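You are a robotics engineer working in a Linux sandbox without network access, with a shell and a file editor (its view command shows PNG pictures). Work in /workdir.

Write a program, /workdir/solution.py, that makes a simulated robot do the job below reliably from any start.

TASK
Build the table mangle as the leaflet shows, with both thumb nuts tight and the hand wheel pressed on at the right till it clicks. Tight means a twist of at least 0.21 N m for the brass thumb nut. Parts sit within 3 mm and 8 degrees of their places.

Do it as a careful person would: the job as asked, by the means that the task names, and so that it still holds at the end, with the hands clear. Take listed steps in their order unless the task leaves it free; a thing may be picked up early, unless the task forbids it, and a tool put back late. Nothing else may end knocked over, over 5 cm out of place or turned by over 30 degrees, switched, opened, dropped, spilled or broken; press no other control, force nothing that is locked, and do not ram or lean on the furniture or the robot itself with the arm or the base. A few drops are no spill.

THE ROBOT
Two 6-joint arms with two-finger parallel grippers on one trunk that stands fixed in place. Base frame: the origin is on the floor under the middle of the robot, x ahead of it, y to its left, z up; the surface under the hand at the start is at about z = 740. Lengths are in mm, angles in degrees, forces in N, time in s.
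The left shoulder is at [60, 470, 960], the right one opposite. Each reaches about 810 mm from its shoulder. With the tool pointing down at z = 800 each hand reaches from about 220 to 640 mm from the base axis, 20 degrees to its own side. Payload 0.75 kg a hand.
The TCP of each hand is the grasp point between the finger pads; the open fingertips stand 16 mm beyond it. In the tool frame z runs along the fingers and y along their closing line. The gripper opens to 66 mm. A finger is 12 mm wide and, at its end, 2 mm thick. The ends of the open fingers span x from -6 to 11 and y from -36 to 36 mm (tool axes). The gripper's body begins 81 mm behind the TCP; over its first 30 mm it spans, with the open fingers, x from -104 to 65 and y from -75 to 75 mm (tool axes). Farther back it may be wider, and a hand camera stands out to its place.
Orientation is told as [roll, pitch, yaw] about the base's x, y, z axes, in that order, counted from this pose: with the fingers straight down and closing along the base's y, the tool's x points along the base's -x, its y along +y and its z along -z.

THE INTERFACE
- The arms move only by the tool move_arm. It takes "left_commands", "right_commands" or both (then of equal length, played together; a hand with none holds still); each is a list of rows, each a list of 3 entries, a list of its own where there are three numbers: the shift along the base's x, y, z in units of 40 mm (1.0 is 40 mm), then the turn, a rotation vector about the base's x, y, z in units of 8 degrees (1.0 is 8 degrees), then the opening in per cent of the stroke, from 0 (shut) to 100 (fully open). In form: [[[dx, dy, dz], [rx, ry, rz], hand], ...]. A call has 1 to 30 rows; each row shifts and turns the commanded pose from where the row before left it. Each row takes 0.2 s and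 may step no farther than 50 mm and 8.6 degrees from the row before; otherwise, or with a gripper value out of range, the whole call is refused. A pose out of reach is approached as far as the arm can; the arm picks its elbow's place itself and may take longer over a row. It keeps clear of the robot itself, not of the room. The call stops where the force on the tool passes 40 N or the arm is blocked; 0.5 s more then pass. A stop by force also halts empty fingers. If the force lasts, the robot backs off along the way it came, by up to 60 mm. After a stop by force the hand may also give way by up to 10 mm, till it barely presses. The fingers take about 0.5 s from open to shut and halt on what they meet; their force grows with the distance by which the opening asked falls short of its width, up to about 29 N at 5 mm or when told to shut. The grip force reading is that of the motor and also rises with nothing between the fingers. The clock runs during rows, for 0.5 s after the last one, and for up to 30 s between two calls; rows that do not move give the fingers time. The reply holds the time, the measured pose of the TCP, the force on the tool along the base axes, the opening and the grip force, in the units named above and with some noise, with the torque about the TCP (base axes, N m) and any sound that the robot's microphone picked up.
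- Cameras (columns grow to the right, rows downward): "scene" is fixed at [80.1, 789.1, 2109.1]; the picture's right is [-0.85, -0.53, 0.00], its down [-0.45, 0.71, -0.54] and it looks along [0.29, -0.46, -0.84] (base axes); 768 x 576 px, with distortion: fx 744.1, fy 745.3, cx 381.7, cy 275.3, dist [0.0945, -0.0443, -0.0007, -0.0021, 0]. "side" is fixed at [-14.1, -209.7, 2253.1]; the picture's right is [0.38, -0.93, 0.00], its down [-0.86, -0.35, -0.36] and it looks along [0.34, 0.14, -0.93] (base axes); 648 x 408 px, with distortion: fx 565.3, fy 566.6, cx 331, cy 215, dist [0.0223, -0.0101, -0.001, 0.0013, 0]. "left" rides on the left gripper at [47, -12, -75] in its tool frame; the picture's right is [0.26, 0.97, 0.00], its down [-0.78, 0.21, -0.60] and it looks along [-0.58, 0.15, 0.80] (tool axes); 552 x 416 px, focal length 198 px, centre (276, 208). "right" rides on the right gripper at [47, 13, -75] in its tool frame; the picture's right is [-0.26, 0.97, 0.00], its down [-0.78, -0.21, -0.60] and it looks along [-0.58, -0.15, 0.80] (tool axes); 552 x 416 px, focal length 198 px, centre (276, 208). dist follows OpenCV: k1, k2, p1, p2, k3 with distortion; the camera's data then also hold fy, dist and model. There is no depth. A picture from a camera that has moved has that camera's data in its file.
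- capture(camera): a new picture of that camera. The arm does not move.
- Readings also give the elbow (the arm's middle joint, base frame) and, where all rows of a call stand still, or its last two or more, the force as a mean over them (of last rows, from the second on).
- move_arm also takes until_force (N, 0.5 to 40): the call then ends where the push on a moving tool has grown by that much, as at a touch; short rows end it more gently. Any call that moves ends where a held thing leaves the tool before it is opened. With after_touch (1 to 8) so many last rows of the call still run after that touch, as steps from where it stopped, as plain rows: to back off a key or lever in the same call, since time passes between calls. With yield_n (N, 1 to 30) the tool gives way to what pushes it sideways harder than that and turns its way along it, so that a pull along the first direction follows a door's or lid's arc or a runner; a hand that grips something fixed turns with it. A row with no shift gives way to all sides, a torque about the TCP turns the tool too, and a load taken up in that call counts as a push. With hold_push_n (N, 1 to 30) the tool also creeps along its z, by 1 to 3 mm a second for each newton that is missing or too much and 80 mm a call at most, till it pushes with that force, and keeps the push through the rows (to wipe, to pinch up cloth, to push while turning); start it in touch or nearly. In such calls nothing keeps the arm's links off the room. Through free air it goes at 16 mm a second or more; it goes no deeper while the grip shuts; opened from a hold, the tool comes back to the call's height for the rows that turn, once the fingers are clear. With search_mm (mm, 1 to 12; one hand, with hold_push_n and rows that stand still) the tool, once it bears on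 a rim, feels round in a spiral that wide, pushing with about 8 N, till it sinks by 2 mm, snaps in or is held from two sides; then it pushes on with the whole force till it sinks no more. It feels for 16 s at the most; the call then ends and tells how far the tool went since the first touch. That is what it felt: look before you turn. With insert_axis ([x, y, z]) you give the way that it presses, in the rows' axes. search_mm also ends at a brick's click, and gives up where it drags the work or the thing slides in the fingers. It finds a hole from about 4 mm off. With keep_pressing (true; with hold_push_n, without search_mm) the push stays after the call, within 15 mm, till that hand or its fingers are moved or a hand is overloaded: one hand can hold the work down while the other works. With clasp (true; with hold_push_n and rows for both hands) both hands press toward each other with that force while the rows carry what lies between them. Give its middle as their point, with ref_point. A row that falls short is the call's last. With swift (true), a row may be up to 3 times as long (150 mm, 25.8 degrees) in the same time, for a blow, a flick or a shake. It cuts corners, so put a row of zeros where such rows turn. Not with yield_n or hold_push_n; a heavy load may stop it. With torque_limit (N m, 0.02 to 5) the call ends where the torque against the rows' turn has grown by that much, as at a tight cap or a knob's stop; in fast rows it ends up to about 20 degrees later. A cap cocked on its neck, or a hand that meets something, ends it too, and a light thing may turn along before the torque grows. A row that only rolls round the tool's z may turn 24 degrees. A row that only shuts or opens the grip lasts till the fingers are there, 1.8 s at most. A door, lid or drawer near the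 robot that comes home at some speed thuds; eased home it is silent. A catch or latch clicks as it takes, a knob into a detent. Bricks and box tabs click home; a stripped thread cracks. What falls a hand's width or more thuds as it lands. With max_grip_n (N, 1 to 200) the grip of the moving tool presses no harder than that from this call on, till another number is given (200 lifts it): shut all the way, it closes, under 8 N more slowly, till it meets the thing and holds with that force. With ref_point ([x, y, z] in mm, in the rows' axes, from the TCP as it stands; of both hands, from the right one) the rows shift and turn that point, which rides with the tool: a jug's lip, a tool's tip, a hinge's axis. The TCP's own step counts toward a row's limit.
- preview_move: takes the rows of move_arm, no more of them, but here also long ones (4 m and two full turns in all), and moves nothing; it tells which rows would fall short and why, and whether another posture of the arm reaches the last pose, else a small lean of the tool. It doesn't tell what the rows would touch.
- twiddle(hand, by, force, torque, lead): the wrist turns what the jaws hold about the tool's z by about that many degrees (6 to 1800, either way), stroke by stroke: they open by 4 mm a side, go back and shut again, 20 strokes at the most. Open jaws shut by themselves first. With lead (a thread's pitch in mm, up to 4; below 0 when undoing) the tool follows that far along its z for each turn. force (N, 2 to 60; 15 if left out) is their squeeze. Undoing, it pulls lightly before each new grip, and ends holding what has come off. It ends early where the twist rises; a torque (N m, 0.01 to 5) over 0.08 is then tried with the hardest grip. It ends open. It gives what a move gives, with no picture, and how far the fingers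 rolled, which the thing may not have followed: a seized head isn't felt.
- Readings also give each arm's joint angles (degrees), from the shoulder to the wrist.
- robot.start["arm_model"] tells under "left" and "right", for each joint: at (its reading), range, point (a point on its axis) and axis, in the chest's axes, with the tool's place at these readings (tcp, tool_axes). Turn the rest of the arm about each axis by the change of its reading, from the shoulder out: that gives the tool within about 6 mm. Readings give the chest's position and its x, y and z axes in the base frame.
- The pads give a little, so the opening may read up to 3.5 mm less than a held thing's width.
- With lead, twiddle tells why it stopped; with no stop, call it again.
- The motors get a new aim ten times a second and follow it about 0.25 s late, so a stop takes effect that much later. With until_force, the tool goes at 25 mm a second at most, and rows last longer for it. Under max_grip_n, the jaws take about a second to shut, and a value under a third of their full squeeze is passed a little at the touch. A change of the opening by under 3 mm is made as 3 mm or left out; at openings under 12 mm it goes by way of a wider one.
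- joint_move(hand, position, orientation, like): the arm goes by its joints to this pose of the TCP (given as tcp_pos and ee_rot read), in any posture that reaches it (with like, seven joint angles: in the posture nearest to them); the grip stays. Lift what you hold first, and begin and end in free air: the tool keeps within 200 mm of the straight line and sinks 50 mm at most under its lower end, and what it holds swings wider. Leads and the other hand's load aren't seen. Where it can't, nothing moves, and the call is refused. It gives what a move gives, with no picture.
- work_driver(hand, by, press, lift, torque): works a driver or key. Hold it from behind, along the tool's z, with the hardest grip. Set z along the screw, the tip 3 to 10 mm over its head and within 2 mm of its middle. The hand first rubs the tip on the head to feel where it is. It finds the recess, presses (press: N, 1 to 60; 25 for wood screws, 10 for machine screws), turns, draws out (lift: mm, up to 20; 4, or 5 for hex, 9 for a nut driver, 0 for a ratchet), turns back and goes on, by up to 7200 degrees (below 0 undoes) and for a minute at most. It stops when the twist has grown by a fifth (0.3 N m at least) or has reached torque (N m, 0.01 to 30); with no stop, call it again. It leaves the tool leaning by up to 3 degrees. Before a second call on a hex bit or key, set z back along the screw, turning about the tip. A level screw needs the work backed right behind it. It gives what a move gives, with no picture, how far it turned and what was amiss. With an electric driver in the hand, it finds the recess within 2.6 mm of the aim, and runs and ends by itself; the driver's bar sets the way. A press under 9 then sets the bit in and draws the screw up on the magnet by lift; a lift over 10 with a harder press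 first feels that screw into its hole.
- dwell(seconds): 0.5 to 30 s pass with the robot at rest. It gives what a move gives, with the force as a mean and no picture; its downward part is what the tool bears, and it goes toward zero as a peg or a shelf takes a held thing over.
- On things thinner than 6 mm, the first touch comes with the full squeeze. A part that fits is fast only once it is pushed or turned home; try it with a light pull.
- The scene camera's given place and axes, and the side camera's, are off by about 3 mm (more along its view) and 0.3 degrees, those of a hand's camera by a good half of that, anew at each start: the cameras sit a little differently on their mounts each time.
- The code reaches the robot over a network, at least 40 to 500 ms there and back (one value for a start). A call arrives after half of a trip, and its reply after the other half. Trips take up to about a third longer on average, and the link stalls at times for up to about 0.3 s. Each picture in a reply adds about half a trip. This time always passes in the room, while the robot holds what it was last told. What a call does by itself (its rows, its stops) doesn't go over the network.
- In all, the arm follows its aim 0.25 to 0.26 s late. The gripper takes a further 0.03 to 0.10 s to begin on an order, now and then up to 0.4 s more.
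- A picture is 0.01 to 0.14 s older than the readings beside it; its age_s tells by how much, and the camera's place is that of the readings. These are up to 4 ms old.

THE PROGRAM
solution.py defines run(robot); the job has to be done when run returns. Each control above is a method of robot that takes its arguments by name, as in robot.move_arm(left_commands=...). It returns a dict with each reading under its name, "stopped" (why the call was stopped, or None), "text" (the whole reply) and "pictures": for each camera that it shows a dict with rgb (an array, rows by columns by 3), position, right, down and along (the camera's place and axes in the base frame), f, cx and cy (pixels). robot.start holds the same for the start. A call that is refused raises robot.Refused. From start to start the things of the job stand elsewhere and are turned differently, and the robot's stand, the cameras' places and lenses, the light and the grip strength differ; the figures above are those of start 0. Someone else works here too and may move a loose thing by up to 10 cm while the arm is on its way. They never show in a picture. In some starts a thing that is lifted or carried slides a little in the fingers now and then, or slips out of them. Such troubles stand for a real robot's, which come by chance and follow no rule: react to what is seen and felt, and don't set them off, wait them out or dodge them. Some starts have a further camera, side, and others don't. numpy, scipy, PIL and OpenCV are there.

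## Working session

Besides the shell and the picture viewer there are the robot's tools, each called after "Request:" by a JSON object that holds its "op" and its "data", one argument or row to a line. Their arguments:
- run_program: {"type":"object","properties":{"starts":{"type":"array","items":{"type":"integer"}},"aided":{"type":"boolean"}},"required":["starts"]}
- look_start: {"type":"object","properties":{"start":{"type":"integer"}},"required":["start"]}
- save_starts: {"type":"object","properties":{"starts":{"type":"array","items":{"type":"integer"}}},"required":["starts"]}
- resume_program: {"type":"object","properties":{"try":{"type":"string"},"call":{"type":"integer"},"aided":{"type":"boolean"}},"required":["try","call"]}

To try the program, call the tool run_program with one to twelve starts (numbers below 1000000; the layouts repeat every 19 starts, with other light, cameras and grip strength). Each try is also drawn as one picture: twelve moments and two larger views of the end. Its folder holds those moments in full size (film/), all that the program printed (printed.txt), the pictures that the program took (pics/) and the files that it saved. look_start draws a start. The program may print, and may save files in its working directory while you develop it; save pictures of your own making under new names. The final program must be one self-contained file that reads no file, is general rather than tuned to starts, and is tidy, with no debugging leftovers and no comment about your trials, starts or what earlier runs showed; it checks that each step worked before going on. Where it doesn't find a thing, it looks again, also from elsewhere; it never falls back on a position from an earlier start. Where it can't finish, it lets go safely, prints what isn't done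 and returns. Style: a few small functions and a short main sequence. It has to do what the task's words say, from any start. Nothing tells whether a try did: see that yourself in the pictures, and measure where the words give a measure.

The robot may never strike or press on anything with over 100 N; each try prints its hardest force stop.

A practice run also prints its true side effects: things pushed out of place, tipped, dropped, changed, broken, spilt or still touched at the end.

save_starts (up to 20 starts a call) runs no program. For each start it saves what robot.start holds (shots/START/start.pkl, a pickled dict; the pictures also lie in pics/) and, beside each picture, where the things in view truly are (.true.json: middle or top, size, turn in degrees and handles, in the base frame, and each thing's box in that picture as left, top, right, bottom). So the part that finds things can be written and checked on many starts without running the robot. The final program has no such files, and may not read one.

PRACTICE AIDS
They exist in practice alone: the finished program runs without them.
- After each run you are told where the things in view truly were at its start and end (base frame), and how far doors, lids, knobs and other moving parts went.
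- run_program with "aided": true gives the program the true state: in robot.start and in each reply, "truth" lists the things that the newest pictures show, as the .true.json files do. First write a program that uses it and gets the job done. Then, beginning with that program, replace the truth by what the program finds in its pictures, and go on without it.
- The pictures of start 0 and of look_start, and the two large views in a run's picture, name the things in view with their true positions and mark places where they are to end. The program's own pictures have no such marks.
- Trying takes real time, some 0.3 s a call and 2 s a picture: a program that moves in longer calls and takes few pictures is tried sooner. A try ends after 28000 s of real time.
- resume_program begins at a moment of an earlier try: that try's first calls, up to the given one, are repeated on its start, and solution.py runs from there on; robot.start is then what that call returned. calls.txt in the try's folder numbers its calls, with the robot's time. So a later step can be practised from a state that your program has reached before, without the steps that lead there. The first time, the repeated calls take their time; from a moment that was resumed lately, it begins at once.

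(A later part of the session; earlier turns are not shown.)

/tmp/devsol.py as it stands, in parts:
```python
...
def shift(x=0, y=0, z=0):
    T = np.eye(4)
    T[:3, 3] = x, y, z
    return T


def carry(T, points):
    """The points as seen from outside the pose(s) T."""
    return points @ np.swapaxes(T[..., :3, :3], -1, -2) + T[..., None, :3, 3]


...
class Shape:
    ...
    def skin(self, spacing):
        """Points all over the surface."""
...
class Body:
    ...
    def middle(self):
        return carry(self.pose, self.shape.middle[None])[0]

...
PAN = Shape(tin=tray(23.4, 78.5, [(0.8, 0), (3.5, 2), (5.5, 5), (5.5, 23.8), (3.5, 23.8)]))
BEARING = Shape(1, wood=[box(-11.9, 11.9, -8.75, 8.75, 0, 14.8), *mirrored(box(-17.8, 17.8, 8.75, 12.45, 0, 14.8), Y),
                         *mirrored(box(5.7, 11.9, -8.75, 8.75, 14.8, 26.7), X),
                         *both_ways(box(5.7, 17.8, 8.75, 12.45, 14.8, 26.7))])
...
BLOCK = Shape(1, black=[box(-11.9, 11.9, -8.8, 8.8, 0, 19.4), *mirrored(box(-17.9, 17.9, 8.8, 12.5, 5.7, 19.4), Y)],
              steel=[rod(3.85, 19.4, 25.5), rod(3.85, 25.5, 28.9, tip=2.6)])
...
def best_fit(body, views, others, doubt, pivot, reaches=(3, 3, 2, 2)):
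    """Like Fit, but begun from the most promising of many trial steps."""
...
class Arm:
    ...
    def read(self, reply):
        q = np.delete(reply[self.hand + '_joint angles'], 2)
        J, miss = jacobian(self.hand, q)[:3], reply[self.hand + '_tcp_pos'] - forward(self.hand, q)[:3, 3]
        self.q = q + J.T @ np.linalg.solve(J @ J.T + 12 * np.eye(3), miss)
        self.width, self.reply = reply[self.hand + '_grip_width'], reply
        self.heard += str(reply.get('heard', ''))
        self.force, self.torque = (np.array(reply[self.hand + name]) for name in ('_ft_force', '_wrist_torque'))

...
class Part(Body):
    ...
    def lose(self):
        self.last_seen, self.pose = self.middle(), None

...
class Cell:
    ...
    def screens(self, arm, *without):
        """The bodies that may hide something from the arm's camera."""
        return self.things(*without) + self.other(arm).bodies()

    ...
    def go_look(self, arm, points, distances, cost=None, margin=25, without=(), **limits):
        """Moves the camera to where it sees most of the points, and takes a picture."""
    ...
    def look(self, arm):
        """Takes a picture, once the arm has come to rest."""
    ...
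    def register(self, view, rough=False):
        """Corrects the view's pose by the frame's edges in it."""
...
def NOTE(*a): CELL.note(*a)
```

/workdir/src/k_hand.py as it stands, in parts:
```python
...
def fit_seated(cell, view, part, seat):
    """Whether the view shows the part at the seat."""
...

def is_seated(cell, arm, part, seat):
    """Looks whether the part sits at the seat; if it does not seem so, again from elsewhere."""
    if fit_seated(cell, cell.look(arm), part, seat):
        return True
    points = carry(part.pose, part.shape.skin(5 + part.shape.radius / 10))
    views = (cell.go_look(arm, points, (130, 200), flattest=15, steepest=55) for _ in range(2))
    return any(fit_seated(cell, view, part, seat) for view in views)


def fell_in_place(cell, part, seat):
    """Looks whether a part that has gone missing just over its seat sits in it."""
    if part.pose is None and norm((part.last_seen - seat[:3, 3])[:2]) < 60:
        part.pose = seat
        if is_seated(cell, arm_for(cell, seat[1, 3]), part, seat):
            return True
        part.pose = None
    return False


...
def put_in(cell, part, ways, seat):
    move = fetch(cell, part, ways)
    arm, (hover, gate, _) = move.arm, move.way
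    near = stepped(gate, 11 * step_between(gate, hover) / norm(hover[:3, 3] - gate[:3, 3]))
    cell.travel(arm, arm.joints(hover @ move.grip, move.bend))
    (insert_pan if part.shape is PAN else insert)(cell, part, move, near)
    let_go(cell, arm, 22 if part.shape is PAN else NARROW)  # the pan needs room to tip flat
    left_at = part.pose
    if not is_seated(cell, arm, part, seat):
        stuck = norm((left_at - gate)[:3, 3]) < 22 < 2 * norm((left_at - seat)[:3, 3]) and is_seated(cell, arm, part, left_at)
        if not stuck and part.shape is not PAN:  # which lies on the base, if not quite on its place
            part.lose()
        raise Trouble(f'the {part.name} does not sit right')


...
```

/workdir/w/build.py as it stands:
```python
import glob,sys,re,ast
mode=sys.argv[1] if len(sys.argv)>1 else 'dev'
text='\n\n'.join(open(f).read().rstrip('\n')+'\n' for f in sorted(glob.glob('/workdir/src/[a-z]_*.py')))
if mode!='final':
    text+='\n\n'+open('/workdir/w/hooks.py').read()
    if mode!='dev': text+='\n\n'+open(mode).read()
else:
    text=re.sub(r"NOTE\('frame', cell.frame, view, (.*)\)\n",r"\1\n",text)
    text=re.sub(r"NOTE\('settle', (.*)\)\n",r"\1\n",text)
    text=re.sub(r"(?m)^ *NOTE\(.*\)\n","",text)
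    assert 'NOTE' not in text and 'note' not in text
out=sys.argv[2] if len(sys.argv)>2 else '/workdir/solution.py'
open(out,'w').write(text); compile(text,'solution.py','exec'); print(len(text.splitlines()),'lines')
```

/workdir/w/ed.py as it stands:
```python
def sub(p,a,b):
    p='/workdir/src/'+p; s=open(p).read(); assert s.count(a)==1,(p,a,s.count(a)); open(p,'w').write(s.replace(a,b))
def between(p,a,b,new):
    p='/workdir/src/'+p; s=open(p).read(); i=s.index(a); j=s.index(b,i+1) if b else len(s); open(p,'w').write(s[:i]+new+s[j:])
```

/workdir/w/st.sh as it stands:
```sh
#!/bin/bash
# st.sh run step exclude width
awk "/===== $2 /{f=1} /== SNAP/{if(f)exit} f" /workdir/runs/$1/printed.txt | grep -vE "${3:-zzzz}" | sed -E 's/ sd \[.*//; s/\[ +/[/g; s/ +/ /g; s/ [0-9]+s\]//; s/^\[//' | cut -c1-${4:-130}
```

```bash
cd /workdir && w/st.sh 086_start197 2 'search|slide|enough' 130 | head -60
```

```text
308 ===== 2 bearing 1
309 frame left 0.61 128 [-0.5 -0.3 0.6 -0.1 0.1 -0.1]
309 seat bearing left 0.00 0 [0. 0. 0. 0. 0. 0.]
319 frame left 0.78 294 [0.2 -0. 0.2 0. 0. -0. ]
319 seat bearing left 0.42 87 [4. -1.6 2. -0.9 -1.7 -1.7]
321 frame left 0.81 291 [0.2 -0.1 -0.1 0.1 0. -0.1]
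321 seat bearing left 0.45 73 [4.5 -1.1 2.7 -0.9 0.3 -0.1]
322 frame left 0.83 345 [0.2 -0.1 -0.1 0.1 0. -0.1]
322 seat bearing left 0.00 0 [0. 0. 0. 0. 0. 0.]
326 frame left 0.77 460 [0.2 0.1 0. 0. 0.1 -0. ]
326 seat bearing left 0.74 156 [0.6 1.7 -8.5 -0.1 7.2 1.2]
330 frame left 0.77 406 [0.3 -0.1 -0. 0. 0. 0. ]
330 seat bearing left 0.79 207 [0.9 2.2 -7.2 -0.3 5.7 0.8]
the bearing does not sit right
331 frame left 0.75 406 [0.3 -0.1 0. 0. 0. 0. ]
331 seat bearing left 0.40 50 [3.8 -2.4 2.9 -2.7 0.2 -2.5]
335 frame left 0.81 293 [0. -0.1 -0.1 0. 0. -0. ]
335 seat bearing left 0.48 94 [4.4 -1.8 2.5 0.8 -1.3 -1.1]
337 frame left 0.72 394 [0.2 0.1 0. -0. 0. -0. ]
337 seat bearing left 0.50 74 [-5.4 1. 2.5 -0.2 -2.6 2.1]
350 flat bearing left 0.23 59 [-7.2 0.1 -0.8 -0. 0. -6.6]
350 propped bearing left 0.41 136 [-0.2 0.1 -0.2 -0.1 -1.4 0.2]
350 merits [54, 59, 56, 64] 99 250 [729.1 302.5 764. ] [728. 318.7 780.9]
357 flat bearing left 0.48 144 [1.5 4.4 -2.6 -0.5 0.3 8.4]
357 propped bearing left 0.45 187 [-0. 0. -1. 0. -0.1 0.2]
357 merits [100, 67, 136, 104] 126 289 [763.1 385.2 761.3] [735.7 334.9 781.6]
370 flat bearing left 0.38 155 [6.5 -1.3 -1. -0.1 0.2 -3.9]
370 propped bearing left 0.47 166 [-0.1 -0.6 -0.3 2.6 -0.3 0.3]
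370 merits [164, 161, 164, 173] 133 398 [410.7 389.1 763.7] [404.1 390.3 757.8]
380 flat bearing left 0.34 149 [6.1 -2.2 0.3 -0. -0. -6.4]
380 propped bearing left 0.44 207 [-0.1 2.1 -0. -0.2 -0.4 -0.7]
380 merits [113, 71, 102, 81] 202 423 [758.4 363.9 765. ] [760.8 363.1 761. ]
389 flat bearing left 0.37 146 [4.1 -6.8 -0.8 0.1 0.1 4. ]
389 propped bearing left 0.39 197 [0. 1.2 0.2 2.9 -0.6 -0.2]
389 merits [43, 60, 51, 62] 176 385 [398.2 530.7 764. ] [396.3 528.9 763.9]
410 flat bearing left 0.33 126 [10.2 -7.7 2.4 -0. -0. -8.2]
410 propped bearing left 0.47 116 [-0.1 -0.8 0.2 -0.5 0.6 0.1]
410 merits [105, 90, 100, 88] 86 371 [738.1 307.2 767.2] [731.6 307.8 778.8]
419 flat bearing right 0.44 196 [1.5 1.5 0.7 -0.1 -0.1 -0.3]
419 propped bearing right 0.45 188 [-0.1 -2. 0.2 1.7 -2.6 -7.7]
419 merits [0, 16, -19, -6] 17 431 [772.9 -223.2 758.9] [784.2 -234.8 768.2]
448 flat bearing left 0.26 130 [0. -1.3 0.6 -0. 0.1 8.2]
448 propped bearing left 0.38 203 [-0. 0.2 0.1 -0.7 0.2 0.8]
448 merits [132, 99, 124, 81] 172 489 [750.5 344.8 765.3] [747.8 345.7 777.6]
471 flat bearing left 0.39 176 [14.4 4.5 -0.7 0.2 0. 2.8]
471 propped bearing left 0.53 155 [-0. -0. 0.1 0.2 0.7 0.2]
471 merits [70, 55, 98, 52] 99 438 [400.3 360.6 763.1] [391.9 379.2 757.9]
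475 flat bearing left 0.30 96 [2.6 -8.6 -1.5 -0. 0. 1.8]
475 propped bearing left 0.38 189 [0. -0.2 -0.2 0.5 0.2 -0.1]
475 merits [99, 124, 99, 89] 116 312 [381.9 521. 767.7] [384.5 528. 764.9]
479 flat bearing left 0.30 138 [3.3 -8.9 3. -0. 0. 3.3]
479 propped bearing left 0.37 143 [-0. 0.1 0.4 -1.1 -0. 0.2]
479 merits [115, 66, 82, 86] 128 450 [731.9 296.5 767.7] [721.5 287.7 772.7]
490 flat bearing left 0.49 211 [-1.5 -7. -0.2 0.1 -0.2 -4.7]
490 propped bearing left 0.48 183 [-0.4 3. 0.1 -1.7 0.1 -3.2]
490 merits [128, 144, 149, 134] 175 423 [725.7 277.2 763.6] [721.7 278.8 769. ]
the bearing was not found
491 frame left 0.72 63 [0.2 -0.2 -0.2 0. 0.1 -0.2]
491 seat bearing left 0.00 0 [0. 0. 0. 0. 0. 0.]
493 frame left 0.65 356 [0.1 -0.3 -0.2 0.1 0. -0. ]
```

```bash
cd /workdir && python - <<'E'
exec(open('/workdir/w/ed.py').read())
sub('k_hand.py','''    left_at = part.pose
    if not is_seated(cell, arm, part, seat):
        stuck = norm((left_at - gate)[:3, 3]) < 22 < 2 * norm((left_at - seat)[:3, 3]) and is_seated(cell, arm, part, left_at)
        if not stuck and part.shape is not PAN:  # which lies on the base, if not quite on its place
            part.lose()
''','''    if not is_seated(cell, arm, part, seat):
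        if not (part.shape is PAN or part.shape in (BEARING, BLOCK) and find_stuck(cell, arm, part, gate)):
            part.lose()
''')
between('k_hand.py','def is_seated(cell, arm, part, seat):','def fell_in_place(','''def look_around(cell, arm, part):
    """Two close views of a part in the frame, each taken only when it is needed."""
    points = carry(part.pose, part.shape.skin(5 + part.shape.radius / 10))
    return (cell.go_look(arm, points, (130, 200), flattest=15, steepest=55) for _ in range(2))


def is_seated(cell, arm, part, seat):
    """Looks whether the part sits at the seat; if it does not seem so, again from elsewhere."""
    return (fit_seated(cell, cell.look(arm), part, seat)
            or any(fit_seated(cell, view, part, seat) for view in look_around(cell, arm, part)))


def find_stuck(cell, arm, part, gate):
    """Looks for the part just past the gate, from where it can be lifted out again; returns whether it was found."""
    part.pose = shift(z=-10) @ gate
    for view in look_around(cell, arm, part):
        NOTE('frame', cell.frame, view, cell.register(view))
        fit = best_fit(part, [view], cell.screens(arm, part), np.array([1.5, 1.5, 7, 3, 6, 3]), shift(*part.middle()))
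        NOTE('stuck', part, view, fit)
        if fit.score > 0.65:
            part.pose = fit.pose
            return True
    return False


''')
E
grep -n "NOTE('frame'" w/build.py; grep -n -A12 'NOTE' w/build.py | head -30; python w/build.py w/cur.py
```

```text
8:    text=re.sub(r"NOTE\('frame', cell.frame, view, (.*)\)\n",r"\1\n",text)
9:    text=re.sub(r"NOTE\('settle', (.*)\)\n",r"\1\n",text)
10:    text=re.sub(r"(?m)^ *NOTE\(.*\)\n","",text)
11:    assert 'NOTE' not in text and 'note' not in text
12-out=sys.argv[2] if len(sys.argv)>2 else '/workdir/solution.py'
13-open(out,'w').write(text); compile(text,'solution.py','exec'); print(len(text.splitlines()),'lines')
2433 lines
```

Request:
{"op": "resume_program", "data": {
  "try": "084_start197",
  "call": 473
}}

```text
start 197: the program ran to its end; ended at 683 s after 78 calls; force stops 0; side effects: none; picture: runs/087_start197/film.png
truly, at the start (base frame, mm): drip pan middle [434.0, -296.0, 752.0], turned -84.0 degrees; wooden bearing middle [392.0, 286.0, 753.0], turned -94.0 degrees; pressure block middle [454.0, 86.0, 754.0], turned -107.0 degrees; rubber buffer middle [368.0, -106.0, 752.0], turned -67.0 degrees; wooden bearing middle [412.0, 210.0, 753.0], turned -108.0 degrees; pressure block middle [444.0, -14.0, 754.0], turned -116.0 degrees; rubber buffer middle [429.0, -107.0, 752.0], turned -113.0 degrees; grey roller middle [782.0, 300.0, 768.0], turned 159.0 degrees; cream roller middle [708.0, 343.0, 768.0], turned -21.0 degrees; top bar middle [540.0, 311.0, 753.0], turned -122.0 degrees; feed board middle [393.0, 459.0, 746.0], turned -85.0 degrees; brass thumb nut middle [532.0, -160.0, 748.0], turned -64.0 degrees; brass thumb nut middle [606.0, -300.0,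 748.0], turned -74.0 degrees; hand wheel middle [633.0, -205.0, 757.0], turned -66.0 degrees
truly, at the end (base frame, mm): drip pan middle [589.0, 99.0, 764.0], turned -90.0 degrees; wooden bearing middle [590.0, 195.0, 803.0], turned -90.0 degrees; pressure block middle [454.0, 86.0, 754.0], turned -107.0 degrees; rubber buffer middle [368.0, -106.0, 752.0], turned -67.0 degrees; wooden bearing middle [590.0, 5.0, 803.0], turned -90.0 degrees; pressure block middle [444.0, -14.0, 754.0], turned -116.0 degrees; rubber buffer middle [429.0, -107.0, 752.0], turned -113.0 degrees; grey roller middle [782.0, 300.0, 768.0], turned 159.0 degrees; cream roller middle [708.0, 343.0, 768.0], turned -21.0 degrees; top bar middle [540.0, 311.0, 753.0], turned -122.0 degrees; feed board middle [393.0, 459.0, 746.0], turned -85.0 degrees; brass thumb nut middle [532.0, -160.0, 748.0], turned -64.0 degrees; brass thumb nut middle [606.0, -300.0, 748.0], turned -74.0 degrees; hand wheel middle [633.0, -205.0, 757.0], turned -66.0 degrees; roller rest middle [747.0, 328.0, 748.0], turned -111.0 degrees
```

```bash
cd /workdir && w/st.sh 087_start197 2 'search|slide|enough' 130 | head -60
```

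```text
308 ===== 2 bearing 1
309 frame left 0.60 126 [-0.5 -0.3 0.6 -0.1 0.1 -0.1]
309 seat bearing left 0.00 0 [0. 0. 0. 0. 0. 0.]
319 frame left 0.81 304 [0.1 -0.1 0.1 0. 0.1 -0. ]
319 seat bearing left 0.45 95 [2.9 -1.3 2.2 -1.2 -2.1 0. ]
321 frame left 0.82 303 [0.2 -0.2 -0.1 0. 0. -0. ]
321 seat bearing left 0.50 100 [4.6 -1.5 2.3 -1.5 -0.1 -0.2]
325 frame left 0.74 426 [0.1 0.2 0.1 0. 0. 0. ]
325 stuck bearing left 0.81 187 [1. 0.6 -2.4 -0.4 9.4 -0.1]
the bearing does not sit right
325 take:l c0.9 w25 t51 az-0^ L21 z157
334 loose bearing left 0.79 205 [-1.3 -0.1 0.7 -0.1 0. -0.4]
334 settle [-1.6 -0.1 0.6 -0.4 0.1 -0.3]
335 glide [0.1 -0.3 -0.4 0.1 -0.2 -0. ]
336 loose bearing left 0.66 169 [0.6 0.2 0. -0. 0. -0.2]
339 settle [0.8 0.8 1. -0.1 0.1 0.4]
340 width 24.1 25.0 32.9 [0.8 0.7 1.1 -0.3 0.1 0.5]
341 held bearing left 0.65 149 [-0. -0.2 0.1 0.6 0. -0.2]
343 held bearing left 0.78 154 [-0.1 -0. -0. -0.2 0.3 0.1]
343 put:l c1.6 w25 t60 az-0^ L23 z50
347 held bearing left 0.75 148 [-0. 0.1 0. -0.1 0.1 -0.1]
347 frame left 0.73 380 [-0. 0. -0.5 0.1 -0.1 0. ]
349 held bearing left 0.73 145 [0. 0. 0. -0.1 0.1 -0.1]
349 frame left 0.70 366 [-0. 0. -0.3 0.1 0. 0. ]
353 approach [0.1 0.9 0.6 0.1 0. -0.1] [0. 0. 0.]
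380 frame left 0.64 185 [-0.2 0.1 0.3 0.1 0.1 -0. ]
380 misfit [0.7 0.5]
384 frame left 0.68 261 [-0.1 0.1 -0.3 0. -0. 0. ]
384 seat bearing left 0.68 44 [0.6 -0.3 -0.3 -1.4 0.2 -1.4]
```

```bash
cd /workdir && for r in 182 183 184 185 186 187 188 190 191 195 196; do python w/sum.py 084_start$r | grep -v '^ *$' | sed -E 's/@[0-9]+//g' | grep -v '!' | tr '\n' ' ' | sed -E 's/.*\| 9 /9 /; s/ +/ /g' | cut -c1-230; echo; done | grep -v '^$'; w/st.sh 084_start188 6 'search|slide|enough|settle|glide' 150 | head -36
```

```text
9 T lt54v s67 | 10 T rt54v s69 s73 tw=0.4 | 11 T L T lt30^ s68 s71 tw=0.35 | 12 T T P rt90v s85 s73 | 13 T rt75v <1150 snap> s62 push=30.0 ALL DONE 
9 T lt54v** s71 | 10 T rt54v s66 s61 tw=0.29 | 11 T L T lt30^ s78 s66 tw=0.39 | 12 T P rt84v* s78 | 13 T rt75v <1200 snap> s54 push=33.0 ALL DONE 
9 T lt54v* s64 | 10 T rt54v* s68 s57 tw=0.44 | 11 T L T lt30^ s70 s65 tw=0.43 | 12 T P rt90^ s77 | 13 T rt74^ <1201 snap> s55 push=24.0 ALL DONE 
9 T lt54v s57 | 10 T rt54v s70 s60 tw=0.38 | 11 T L T lt30^* s62 s58 tw=0.4 | 12 T P rt84v <1109 stopped (right hand): the held thing left the tool> s66 | 13 T rt75v <1185 snap> s68 push=25.5 ALL DONE 
9 T lt55v s67 | 10 T L T lt54v s79 s65 tw=0.38 | 11 T L T lt30^** s71 s64 tw=0.3 | 12 T P rt85^******* s77 | 13 T rt70v <1572 snap> s51 push=15 ALL DONE 
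9 T lt54v* s60 | 10 T rt54v* s76 s59 tw=0.31 | 11 T L T lt30^ s69 s69 tw=0.44 | 12 T P rt90^ s79 | 13 T rt74v <1169 snap> s65 push=28.5 ALL DONE 
9 T lt54v s63 | 10 T rt42^ s61 s60 tw=0.33 | 11 T L T lt30^ s74 s62 tw=0.29 | 12 T P rt90^ s76 | 13 T rt72v <1240 snap> s54 push=25.5 ALL DONE 
9 T lt54v s70 | 10 T rt42^***** s72 s68 tw=0.45 | 11 T L T lt30^ s72 s71 tw=0.38 | 12 T P rt90v* s78 | 13 T rt75v <1379 snap> s60 push=25.5 ALL DONE 
9 T lt48v s68 | 10 T rt54v s79 s62 tw=0.38 | 11 T L T lt30^ s71 s59 tw=0.41 | 12 T P rt85v s84 | 13 T rt75v <1061 snap> s63 push=22.5 ALL DONE 
9 T lt55v s62 | 10 T L T lt54v* s64 s63 tw=0.31 | 11 T L T lt31^ <1038 stopped (left hand): the held thing left the tool> T L T lt36^ s67 s51 tw=0.41 | 12 T P rt85^*** s83 | 13 T rt68^ <1426 snap> s61 push=34.5 ALL DONE 
9 T lt54v s70 | 10 T rt54v s74 s62 tw=0.42 | 11 T L T lt30^ s63 s72 tw=0.47 | 12 T P rt87v s81 | 13 T rt75v <1185 snap> s67 push=33.0 ALL DONE 
526 ===== 6 pressure block 1
526 take:l c1.2 w25 t30 az27^ L15 z0
532 loose pressure block left 0.76 179 [-1.4 -0.6 -0.6 0.1 -0.2 0.1]
534 loose pressure block left 0.68 120 [0.3 -0.1 0.1 -0. -0. 0.1]
536 width 23.9 25.0 32.8 [-0.4 0.4 -0.3 -0.1 0.2 0.4]
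537 held pressure block left 0.65 101 [0.1 -0.4 0.1 0.1 -0. 0.1]
539 held pressure block left 0.83 114 [-0. -0. 0. -0. 0. -0.]
539 put:l c1.9 w25 t30 az-1^ L28 z132
541 EVENT thud stopped (left hand): the held thing left the tool; the commanded pose is now the measured one
the left arm was stopped (left hand): the held thing left the tool; the commanded pose is now the measured one
the pressure block slipped out of the fingers
543 frame left 0.72 228 [0.1 0.3 -0.2 -0. -0. -0.1]
543 seat pressure block left 0.49 78 [-0.6 -0.7 -0.3 1.9 -0.6 4.4]
545 frame left 0.76 164 [-0.3 -0.2 -0.3 0.2 -0. -0. ]
545 seat pressure block left 0.50 67 [2.8 -1.7 0.6 0.8 1. -0.8]
547 frame left 0.76 133 [-0.1 -0.1 -0.2 0.1 0. 0. ]
547 seat pressure block left 0.36 49 [1.1 -1.8 -0.2 -1.3 1. -1.5]
557 flat pressure block left 0.63 97 [9.3 4. 1. -0.1 -0.1 -3.9]
557 propped pressure block left 0.69 109 [0.3 -0.3 -0.1 0.4 -0.3 1.4]
557 merits [31, 9, 6, 18, 65, 20, 24] 118 145 [607.9 28. 764.4] [605.5 32.5 767.2]
no way to bring the pressure block to its place
575 flat pressure block left 0.44 67 [-5.5 10.5 -0.2 0. 0.1 -3.7]
575 propped pressure block left 0.66 53 [0.3 1.6 -0. 0.7 2.4 2.3]
575 merits [-18, 22, 14, -1, 0, -12] 17 142 [587.6 164.1 768.9] [597.4 177.8 778.5]
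584 flat pressure block left 0.76 235 [-0.9 1.2 -1.1 0. -0.1 4.2]
584 propped pressure block left 0.78 242 [-0. -0. 0. -0. 0. 0.1]
584 merits [10, -21, 34, 121, -3, -5, -11] 125 301 [361.7 104.5 751.6] [361.7 104.6 751.5]
584 take:l c6.0 w36 t36 az-41^ L-1 z13
592 loose pressure block left 0.69 126 [0. 0.6 -0.8 0. 0. -0.3]
594 loose pressure block left 0.60 116 [-0.1 0. 0. 0. 0. -0.4]
596 width 35.0 35.7 32.9 [-0. 1.1 -0.3 -0.3 0.1 0.2]
597 held pressure block left 0.56 99 [0.3 -0.5 0.2 0.2 0. -0.2]
599 held pressure block left 0.78 109 [-0. 0. -0. 0.1 0.1 -0.1]
599 lay:l c2.1 w36 t54 az-71v L28 z0
602 REFUSED joint_move it found no way there; nothing moved [31. 25.7 0. 128.3 -59.8 -38.5 21.1]
605 held pressure block left 0.63 88 [-0.1 0.1 -0. -0. 0.1 -0.1]
```

```bash
cd /workdir && python w/build.py final && python w/lint.py solution.py; cat src/a_geo.py | head -40; cat src/j_find.py; awk 'length>135' solution.py | wc -l; grep -n -i -E 'start [0-9]|trial run|earlier|debug|TODO' solution.py | head
```

```text
2288 lines
undefined set()
longest line 134 23
"""Builds the table mangle with two arms, guided by the hand cameras.

Lengths are in mm and angles in degrees; a pose is a 4 x 4 matrix in the base frame.
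"""
import collections
import contextlib
import itertools

import cv2
import numpy as np
from numpy.linalg import inv, norm
from scipy.optimize import least_squares
from scipy.spatial import ConvexHull
from scipy.spatial.transform import Rotation


class Trouble(Exception):
    """A step did not work out."""


class NoWay(Trouble):
    """No plan was found."""


# ---------------------------------------------------------------- poses

X, Y, Z = 0, 1, 2


def turn(axis, degrees):
    """Rotation(s) about a coordinate axis."""
    a = np.radians(degrees)
    i, j = (axis + 1) % 3, (axis + 2) % 3
    T = np.tile(np.eye(4), np.shape(a) + (1, 1))
    T[..., i, i] = T[..., j, j] = np.cos(a)
    T[..., j, i], T[..., i, j] = np.sin(a), -np.sin(a)
    return T


def shift(x=0, y=0, z=0):
# ---------------------------------------------------------------- finding the parts

ROUGHLY_LYING, LYING = np.array([5, 5, 1.5, 0.4, 0.4, 8]), np.array([2.5, 2.5, 1.5, 0.4, 0.4, 4])


def fit_lying(part, pose, views, others, doubt):
    """Fits a part that lies on the table, also turned in the ways that look much alike."""
    body = Body(part.shape, pose)
    fit = best_fit(body, views, others, doubt, shift(*body.middle()))
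    if len(part.look_alikes) > 1:
        bodies = [Body(part.shape, fit.pose @ T) for T in part.look_alikes]
        body = max(bodies, key=lambda body: sum(evidence(body, view, others) for view in views))
        fit = Fit(body, views, others, ROUGHLY_LYING, shift(*body.middle()), (3, 3, 2, 2))
    return fit


def depths(points, bodies):
    """How deep each point lies within the bodies."""
    return -np.min([body.shape.gap(carry(inv(body.pose), points), 0) for body in bodies], axis=0)


def overlaps(body, others):
    """Whether the body takes up the place of others; a large one may lie partly on top of them."""
    large, twins = body.shape.radius > 40, [other for other in others if other.shape is body.shape]
    deep = depths(carry(shift(z=2.5 * large) @ body.pose, body.shape.skin(5)), others)
    return (((deep > 0).mean() > 0.25 if large else deep.max() > 3)
            or any(norm(twin.middle() - body.middle()) < 18 for twin in twins))


def views_of(body, views, others):
    """The views that show most of the body."""
    return [view for view in views if view.shows(carry(body.pose, body.shape.skin(10)), others).mean() > 0.6]


def search(cell, part, views, rest, places):
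    """Fits of the part, lying so, at those of the places where the views show its colour best; with merits, best first."""
    strayed, fits = part.last_seen is not None, []
    others = cell.things() + [Body(LEAFLET_ZONE, cell.frame.pose @ shift(90 * strayed))]
    found = [(colour, pose, view) for view in views for colour, pose in spot(view, part.shape, rest, places, others)]
    found.sort(key=lambda item: -item[0])
    yaws = (0, 90, 180, 270) if rest[2, 2] < 0.99 else (0, 90) if part.shape in (BEARING, BLOCK) else (0,)
    for colour, pose, view in found[:6]:
        if colour > found[0][0] - 0.25 and all(norm(pose[:3, 3] - fit.pose[:3, 3]) > 6 for _, fit in fits):
            near = [view] + [other for other in views_of(Body(part.shape, pose), views, others) if other is not view]
            for yaw in yaws:
                fit = fit_lying(part, pose @ inv(rest) @ turn(Z, yaw) @ rest, near, cell.things(), ROUGHLY_LYING)
                fits.append(((fit.score + 0.3 * colour) / part.clearness, fit))
    may_jut_out = strayed and part.shape.radius > 40
    taken = cell.things() + ([] if may_jut_out else [Body(OFF_TABLE, cell.table.pose)])
    fits = sorted([(merit, fit) for merit, fit in fits if not overlaps(fit.body, taken)], key=lambda pair: -pair[0])
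    NOTE('search', part, fits)
    return fits


def search_beside(cell, roller, views):
    """Fits of a roller on either side of the other one, with merits; their rest holds them side by side."""
    others = cell.things()
    bodies = [Body(roller.shape, other.pose @ shift(x)) for other in others if other.shape in ROLLERS for x in (-84.4, 84.4)]
    fits = [fit_lying(roller, body.pose, views_of(body, views, others), others, ROUGHLY_LYING) for body in bodies]
    NOTE('beside', [round(fit.score, 2) for fit in fits])
    return [(fit.score + 0.25, fit) for fit in fits]


def table_places(cell, part):
    step = max(3, part.shape.radius / 14)
    x, y = np.meshgrid(np.arange(-254, 310, step), np.arange(-640, 640, step))
    return np.dstack([x, y, 0 * x]) + cell.table.pose[:3, 3]


def landing_places(cell, part):
    """Places on the table, and on the flat things that lie on it."""
    places = table_places(cell, part)
    covered = depths(places.reshape(-1, 3) + [0, 0, 6], cell.things()).reshape(places.shape[:2]) > 0
    return places + np.multiply.outer(covered, [0, 0, 11])


def arm_for(cell, y):
    """The arm that is nearer to y, with the other one out of its way."""
    arm = cell.arms['left' if y > 30 else 'right']
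    cell.park(cell.other(arm))
    return arm


def rest_under(a, b):
    """The pose of the rest that holds both rollers."""
    axis, middle = a.pose[:3, 1], (a.pose + b.pose)[:3, 3] / 2
    return shift(*middle) @ inv(a.rests[0]) @ turn(Z, np.degrees(np.arctan2(-axis[0], axis[1])))


def find_parts(cell):
    """Takes stock of the table; looks again from elsewhere for what is missing."""
    views, rollers = [], [part for part in cell.parts if part.shape in ROLLERS]
    for tour in ((-250, -50, 150, 400), (480, 280, 0, -170), (-320, -100, 100, 340)):
        views += [cell.overview(arm_for(cell, y), y) for y in tour]
        for part in [part for part in cell.parts if part.pose is None]:
            fits = search(cell, part, views, part.rests[0], table_places(cell, part))
            fits += search_beside(cell, part, views) if part in rollers else []
            merit, fit = max(fits, key=lambda pair: pair[0], default=(0, None))
            if merit > 0.68:
                part.pose = shift(z=(cell.table.pose @ part.rests[0] - fit.pose)[2, 3]) @ fit.pose
            if all(roller.pose is not None for roller in rollers):
                cell.rest.pose = cell.rest_home = rest_under(*rollers)
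        if all(part.pose is not None for part in cell.parts):
            cell.unseen = [Body(LEAFLET_ZONE, cell.frame.pose)]
            return
    raise Trouble('not found: ' + ', '.join(part.name for part in cell.parts if part.pose is None))


def fit_propped(cell, body, views):
    """Fits a part that lies about where the body does, but may be raised and tilted by things under it."""
    size = np.ptp(body.shape.corners, axis=0)
    doubt = np.r_[7, 7, 7, np.degrees(np.arctan2(15, np.sqrt(size @ size - size ** 2)))]
    for scale, lift in ((1, 5), (0.6, 0), (0.3, 0)):
        body = Body(body.shape, shift(z=lift) @ body.pose)
        fit = best_fit(body, views, cell.things(), scale * doubt, body.pose @ shift(*body.shape.corners.mean(0)), (5, 3, 2, 2))
        body = fit.body
    return fit


def inspect(cell, part, guess):
    """Looks from near by at where the guess lies; returns the best fit of the part there, lying in any way, if there is one."""
    arm, points = arm_for(cell, guess.middle()[1]), carry(guess.pose, part.shape.skin(10))
    views = [cell.go_look(arm, points, part.shape.radius + np.array([110, 190]), steepest=a, flattest=b)
             for a, b in ((85, 55), (45, 25))]

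    def merit(fit):
        return sum(evidence(fit.body, view, cell.things()) for view in views) + 0.04 * fit.expected * (fit.pose[2, 2] > 0.9)

    places = landing_places(cell, part)
    places = places[None, norm((places - guess.middle())[..., :2], axis=2) < 15 + part.shape.radius]
    found = [[fit for _, fit in search(cell, part, views, rest, places)] for rest in part.rests]
    if not (flat := [max(fits, key=merit) for fits in found if fits]):
        return []
    best, propped = max(flat, key=merit), max((fit_propped(cell, fit.body, views) for fit in flat), key=merit)
    NOTE('flat', part, views[1], best)
    NOTE('propped', part, views[1], propped)
    NOTE('merits', [round(merit(f)) for f in flat], round(merit(propped)), best.expected, best.body.middle(), propped.body.middle())
    lead = 0.08 if (propped.body.middle() - best.body.middle())[2] > 3.5 else 0.15
    if merit(propped) > merit(best) + lead * best.expected and not overlaps(propped.body, cell.things()):
        best = propped
    best.pose[2, 3] += max(cell.table.pose[2, 3] - carry(best.pose, part.shape.points)[:, 2].min(), 0)
    return [best] if best.expected > 100 else []


def find_again(cell, part):
    """Looks for a part that has gone, first around where it was last seen; a doubtful find counts once nothing better turns up."""
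    views, tried, finds = [], [], []
    for offset in (0, -90, 90, -200, 200, -400, 400, 40, -40):
        y = int(np.clip(part.last_seen[1] + offset, -330, 480))
        views.append(cell.overview(arm_for(cell, y), y))
        rests, places = part.rests[:1 if len(views) < 2 else None], landing_places(cell, part)
        found = [pair for rest in rests for pair in search(cell, part, views[-2:], rest, places)]
        tried = [(place, count) for place, count in tried if count > len(views) - 5]
        enough = max(0.68 - 0.025 * len(views), 0.5) * part.clearness
        for merit, fit in sorted(found, key=lambda pair: -pair[0]):
            if (merit > max(0.7 - 0.07 * len(views), 0.45) and all(find.score < enough for find in finds)
                    and all(norm(fit.body.middle() - place) > 20 for place, _ in tried)):
                tried.append((fit.body.middle(), len(views)))
                with contextlib.suppress(NoWay):
                    finds += inspect(cell, part, fit.body)
        if any(find.score >= enough for find in finds):
            part.pose = max(finds, key=lambda find: find.score).pose
            return
    raise Trouble(f'the {part.name} was not found')
0
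```

```bash
cd /workdir && cp solution.py w/final_088.py && rm -rf w/src_088 && cp -r src w/src_088 && wc -l solution.py && python w/lint.py solution.py; grep -n "NOTE(\|RESUME\|pickle\|open(" solution.py | head; sed -n '/^def run(robot)/,$p' solution.py
```

```text
2288 solution.py
undefined set()
longest line 134 23
def run(robot):
    cell, to_do = Cell(robot), steps()
    try:
        cell.find_frame()
        find_parts(cell)
        while to_do:
            carry_out(cell, to_do[0])
            to_do.pop(0)
    except Trouble as trouble:
        print(f'{trouble}; not done:', ', '.join(step.name for step in to_do))
    clear_hands(cell)
```

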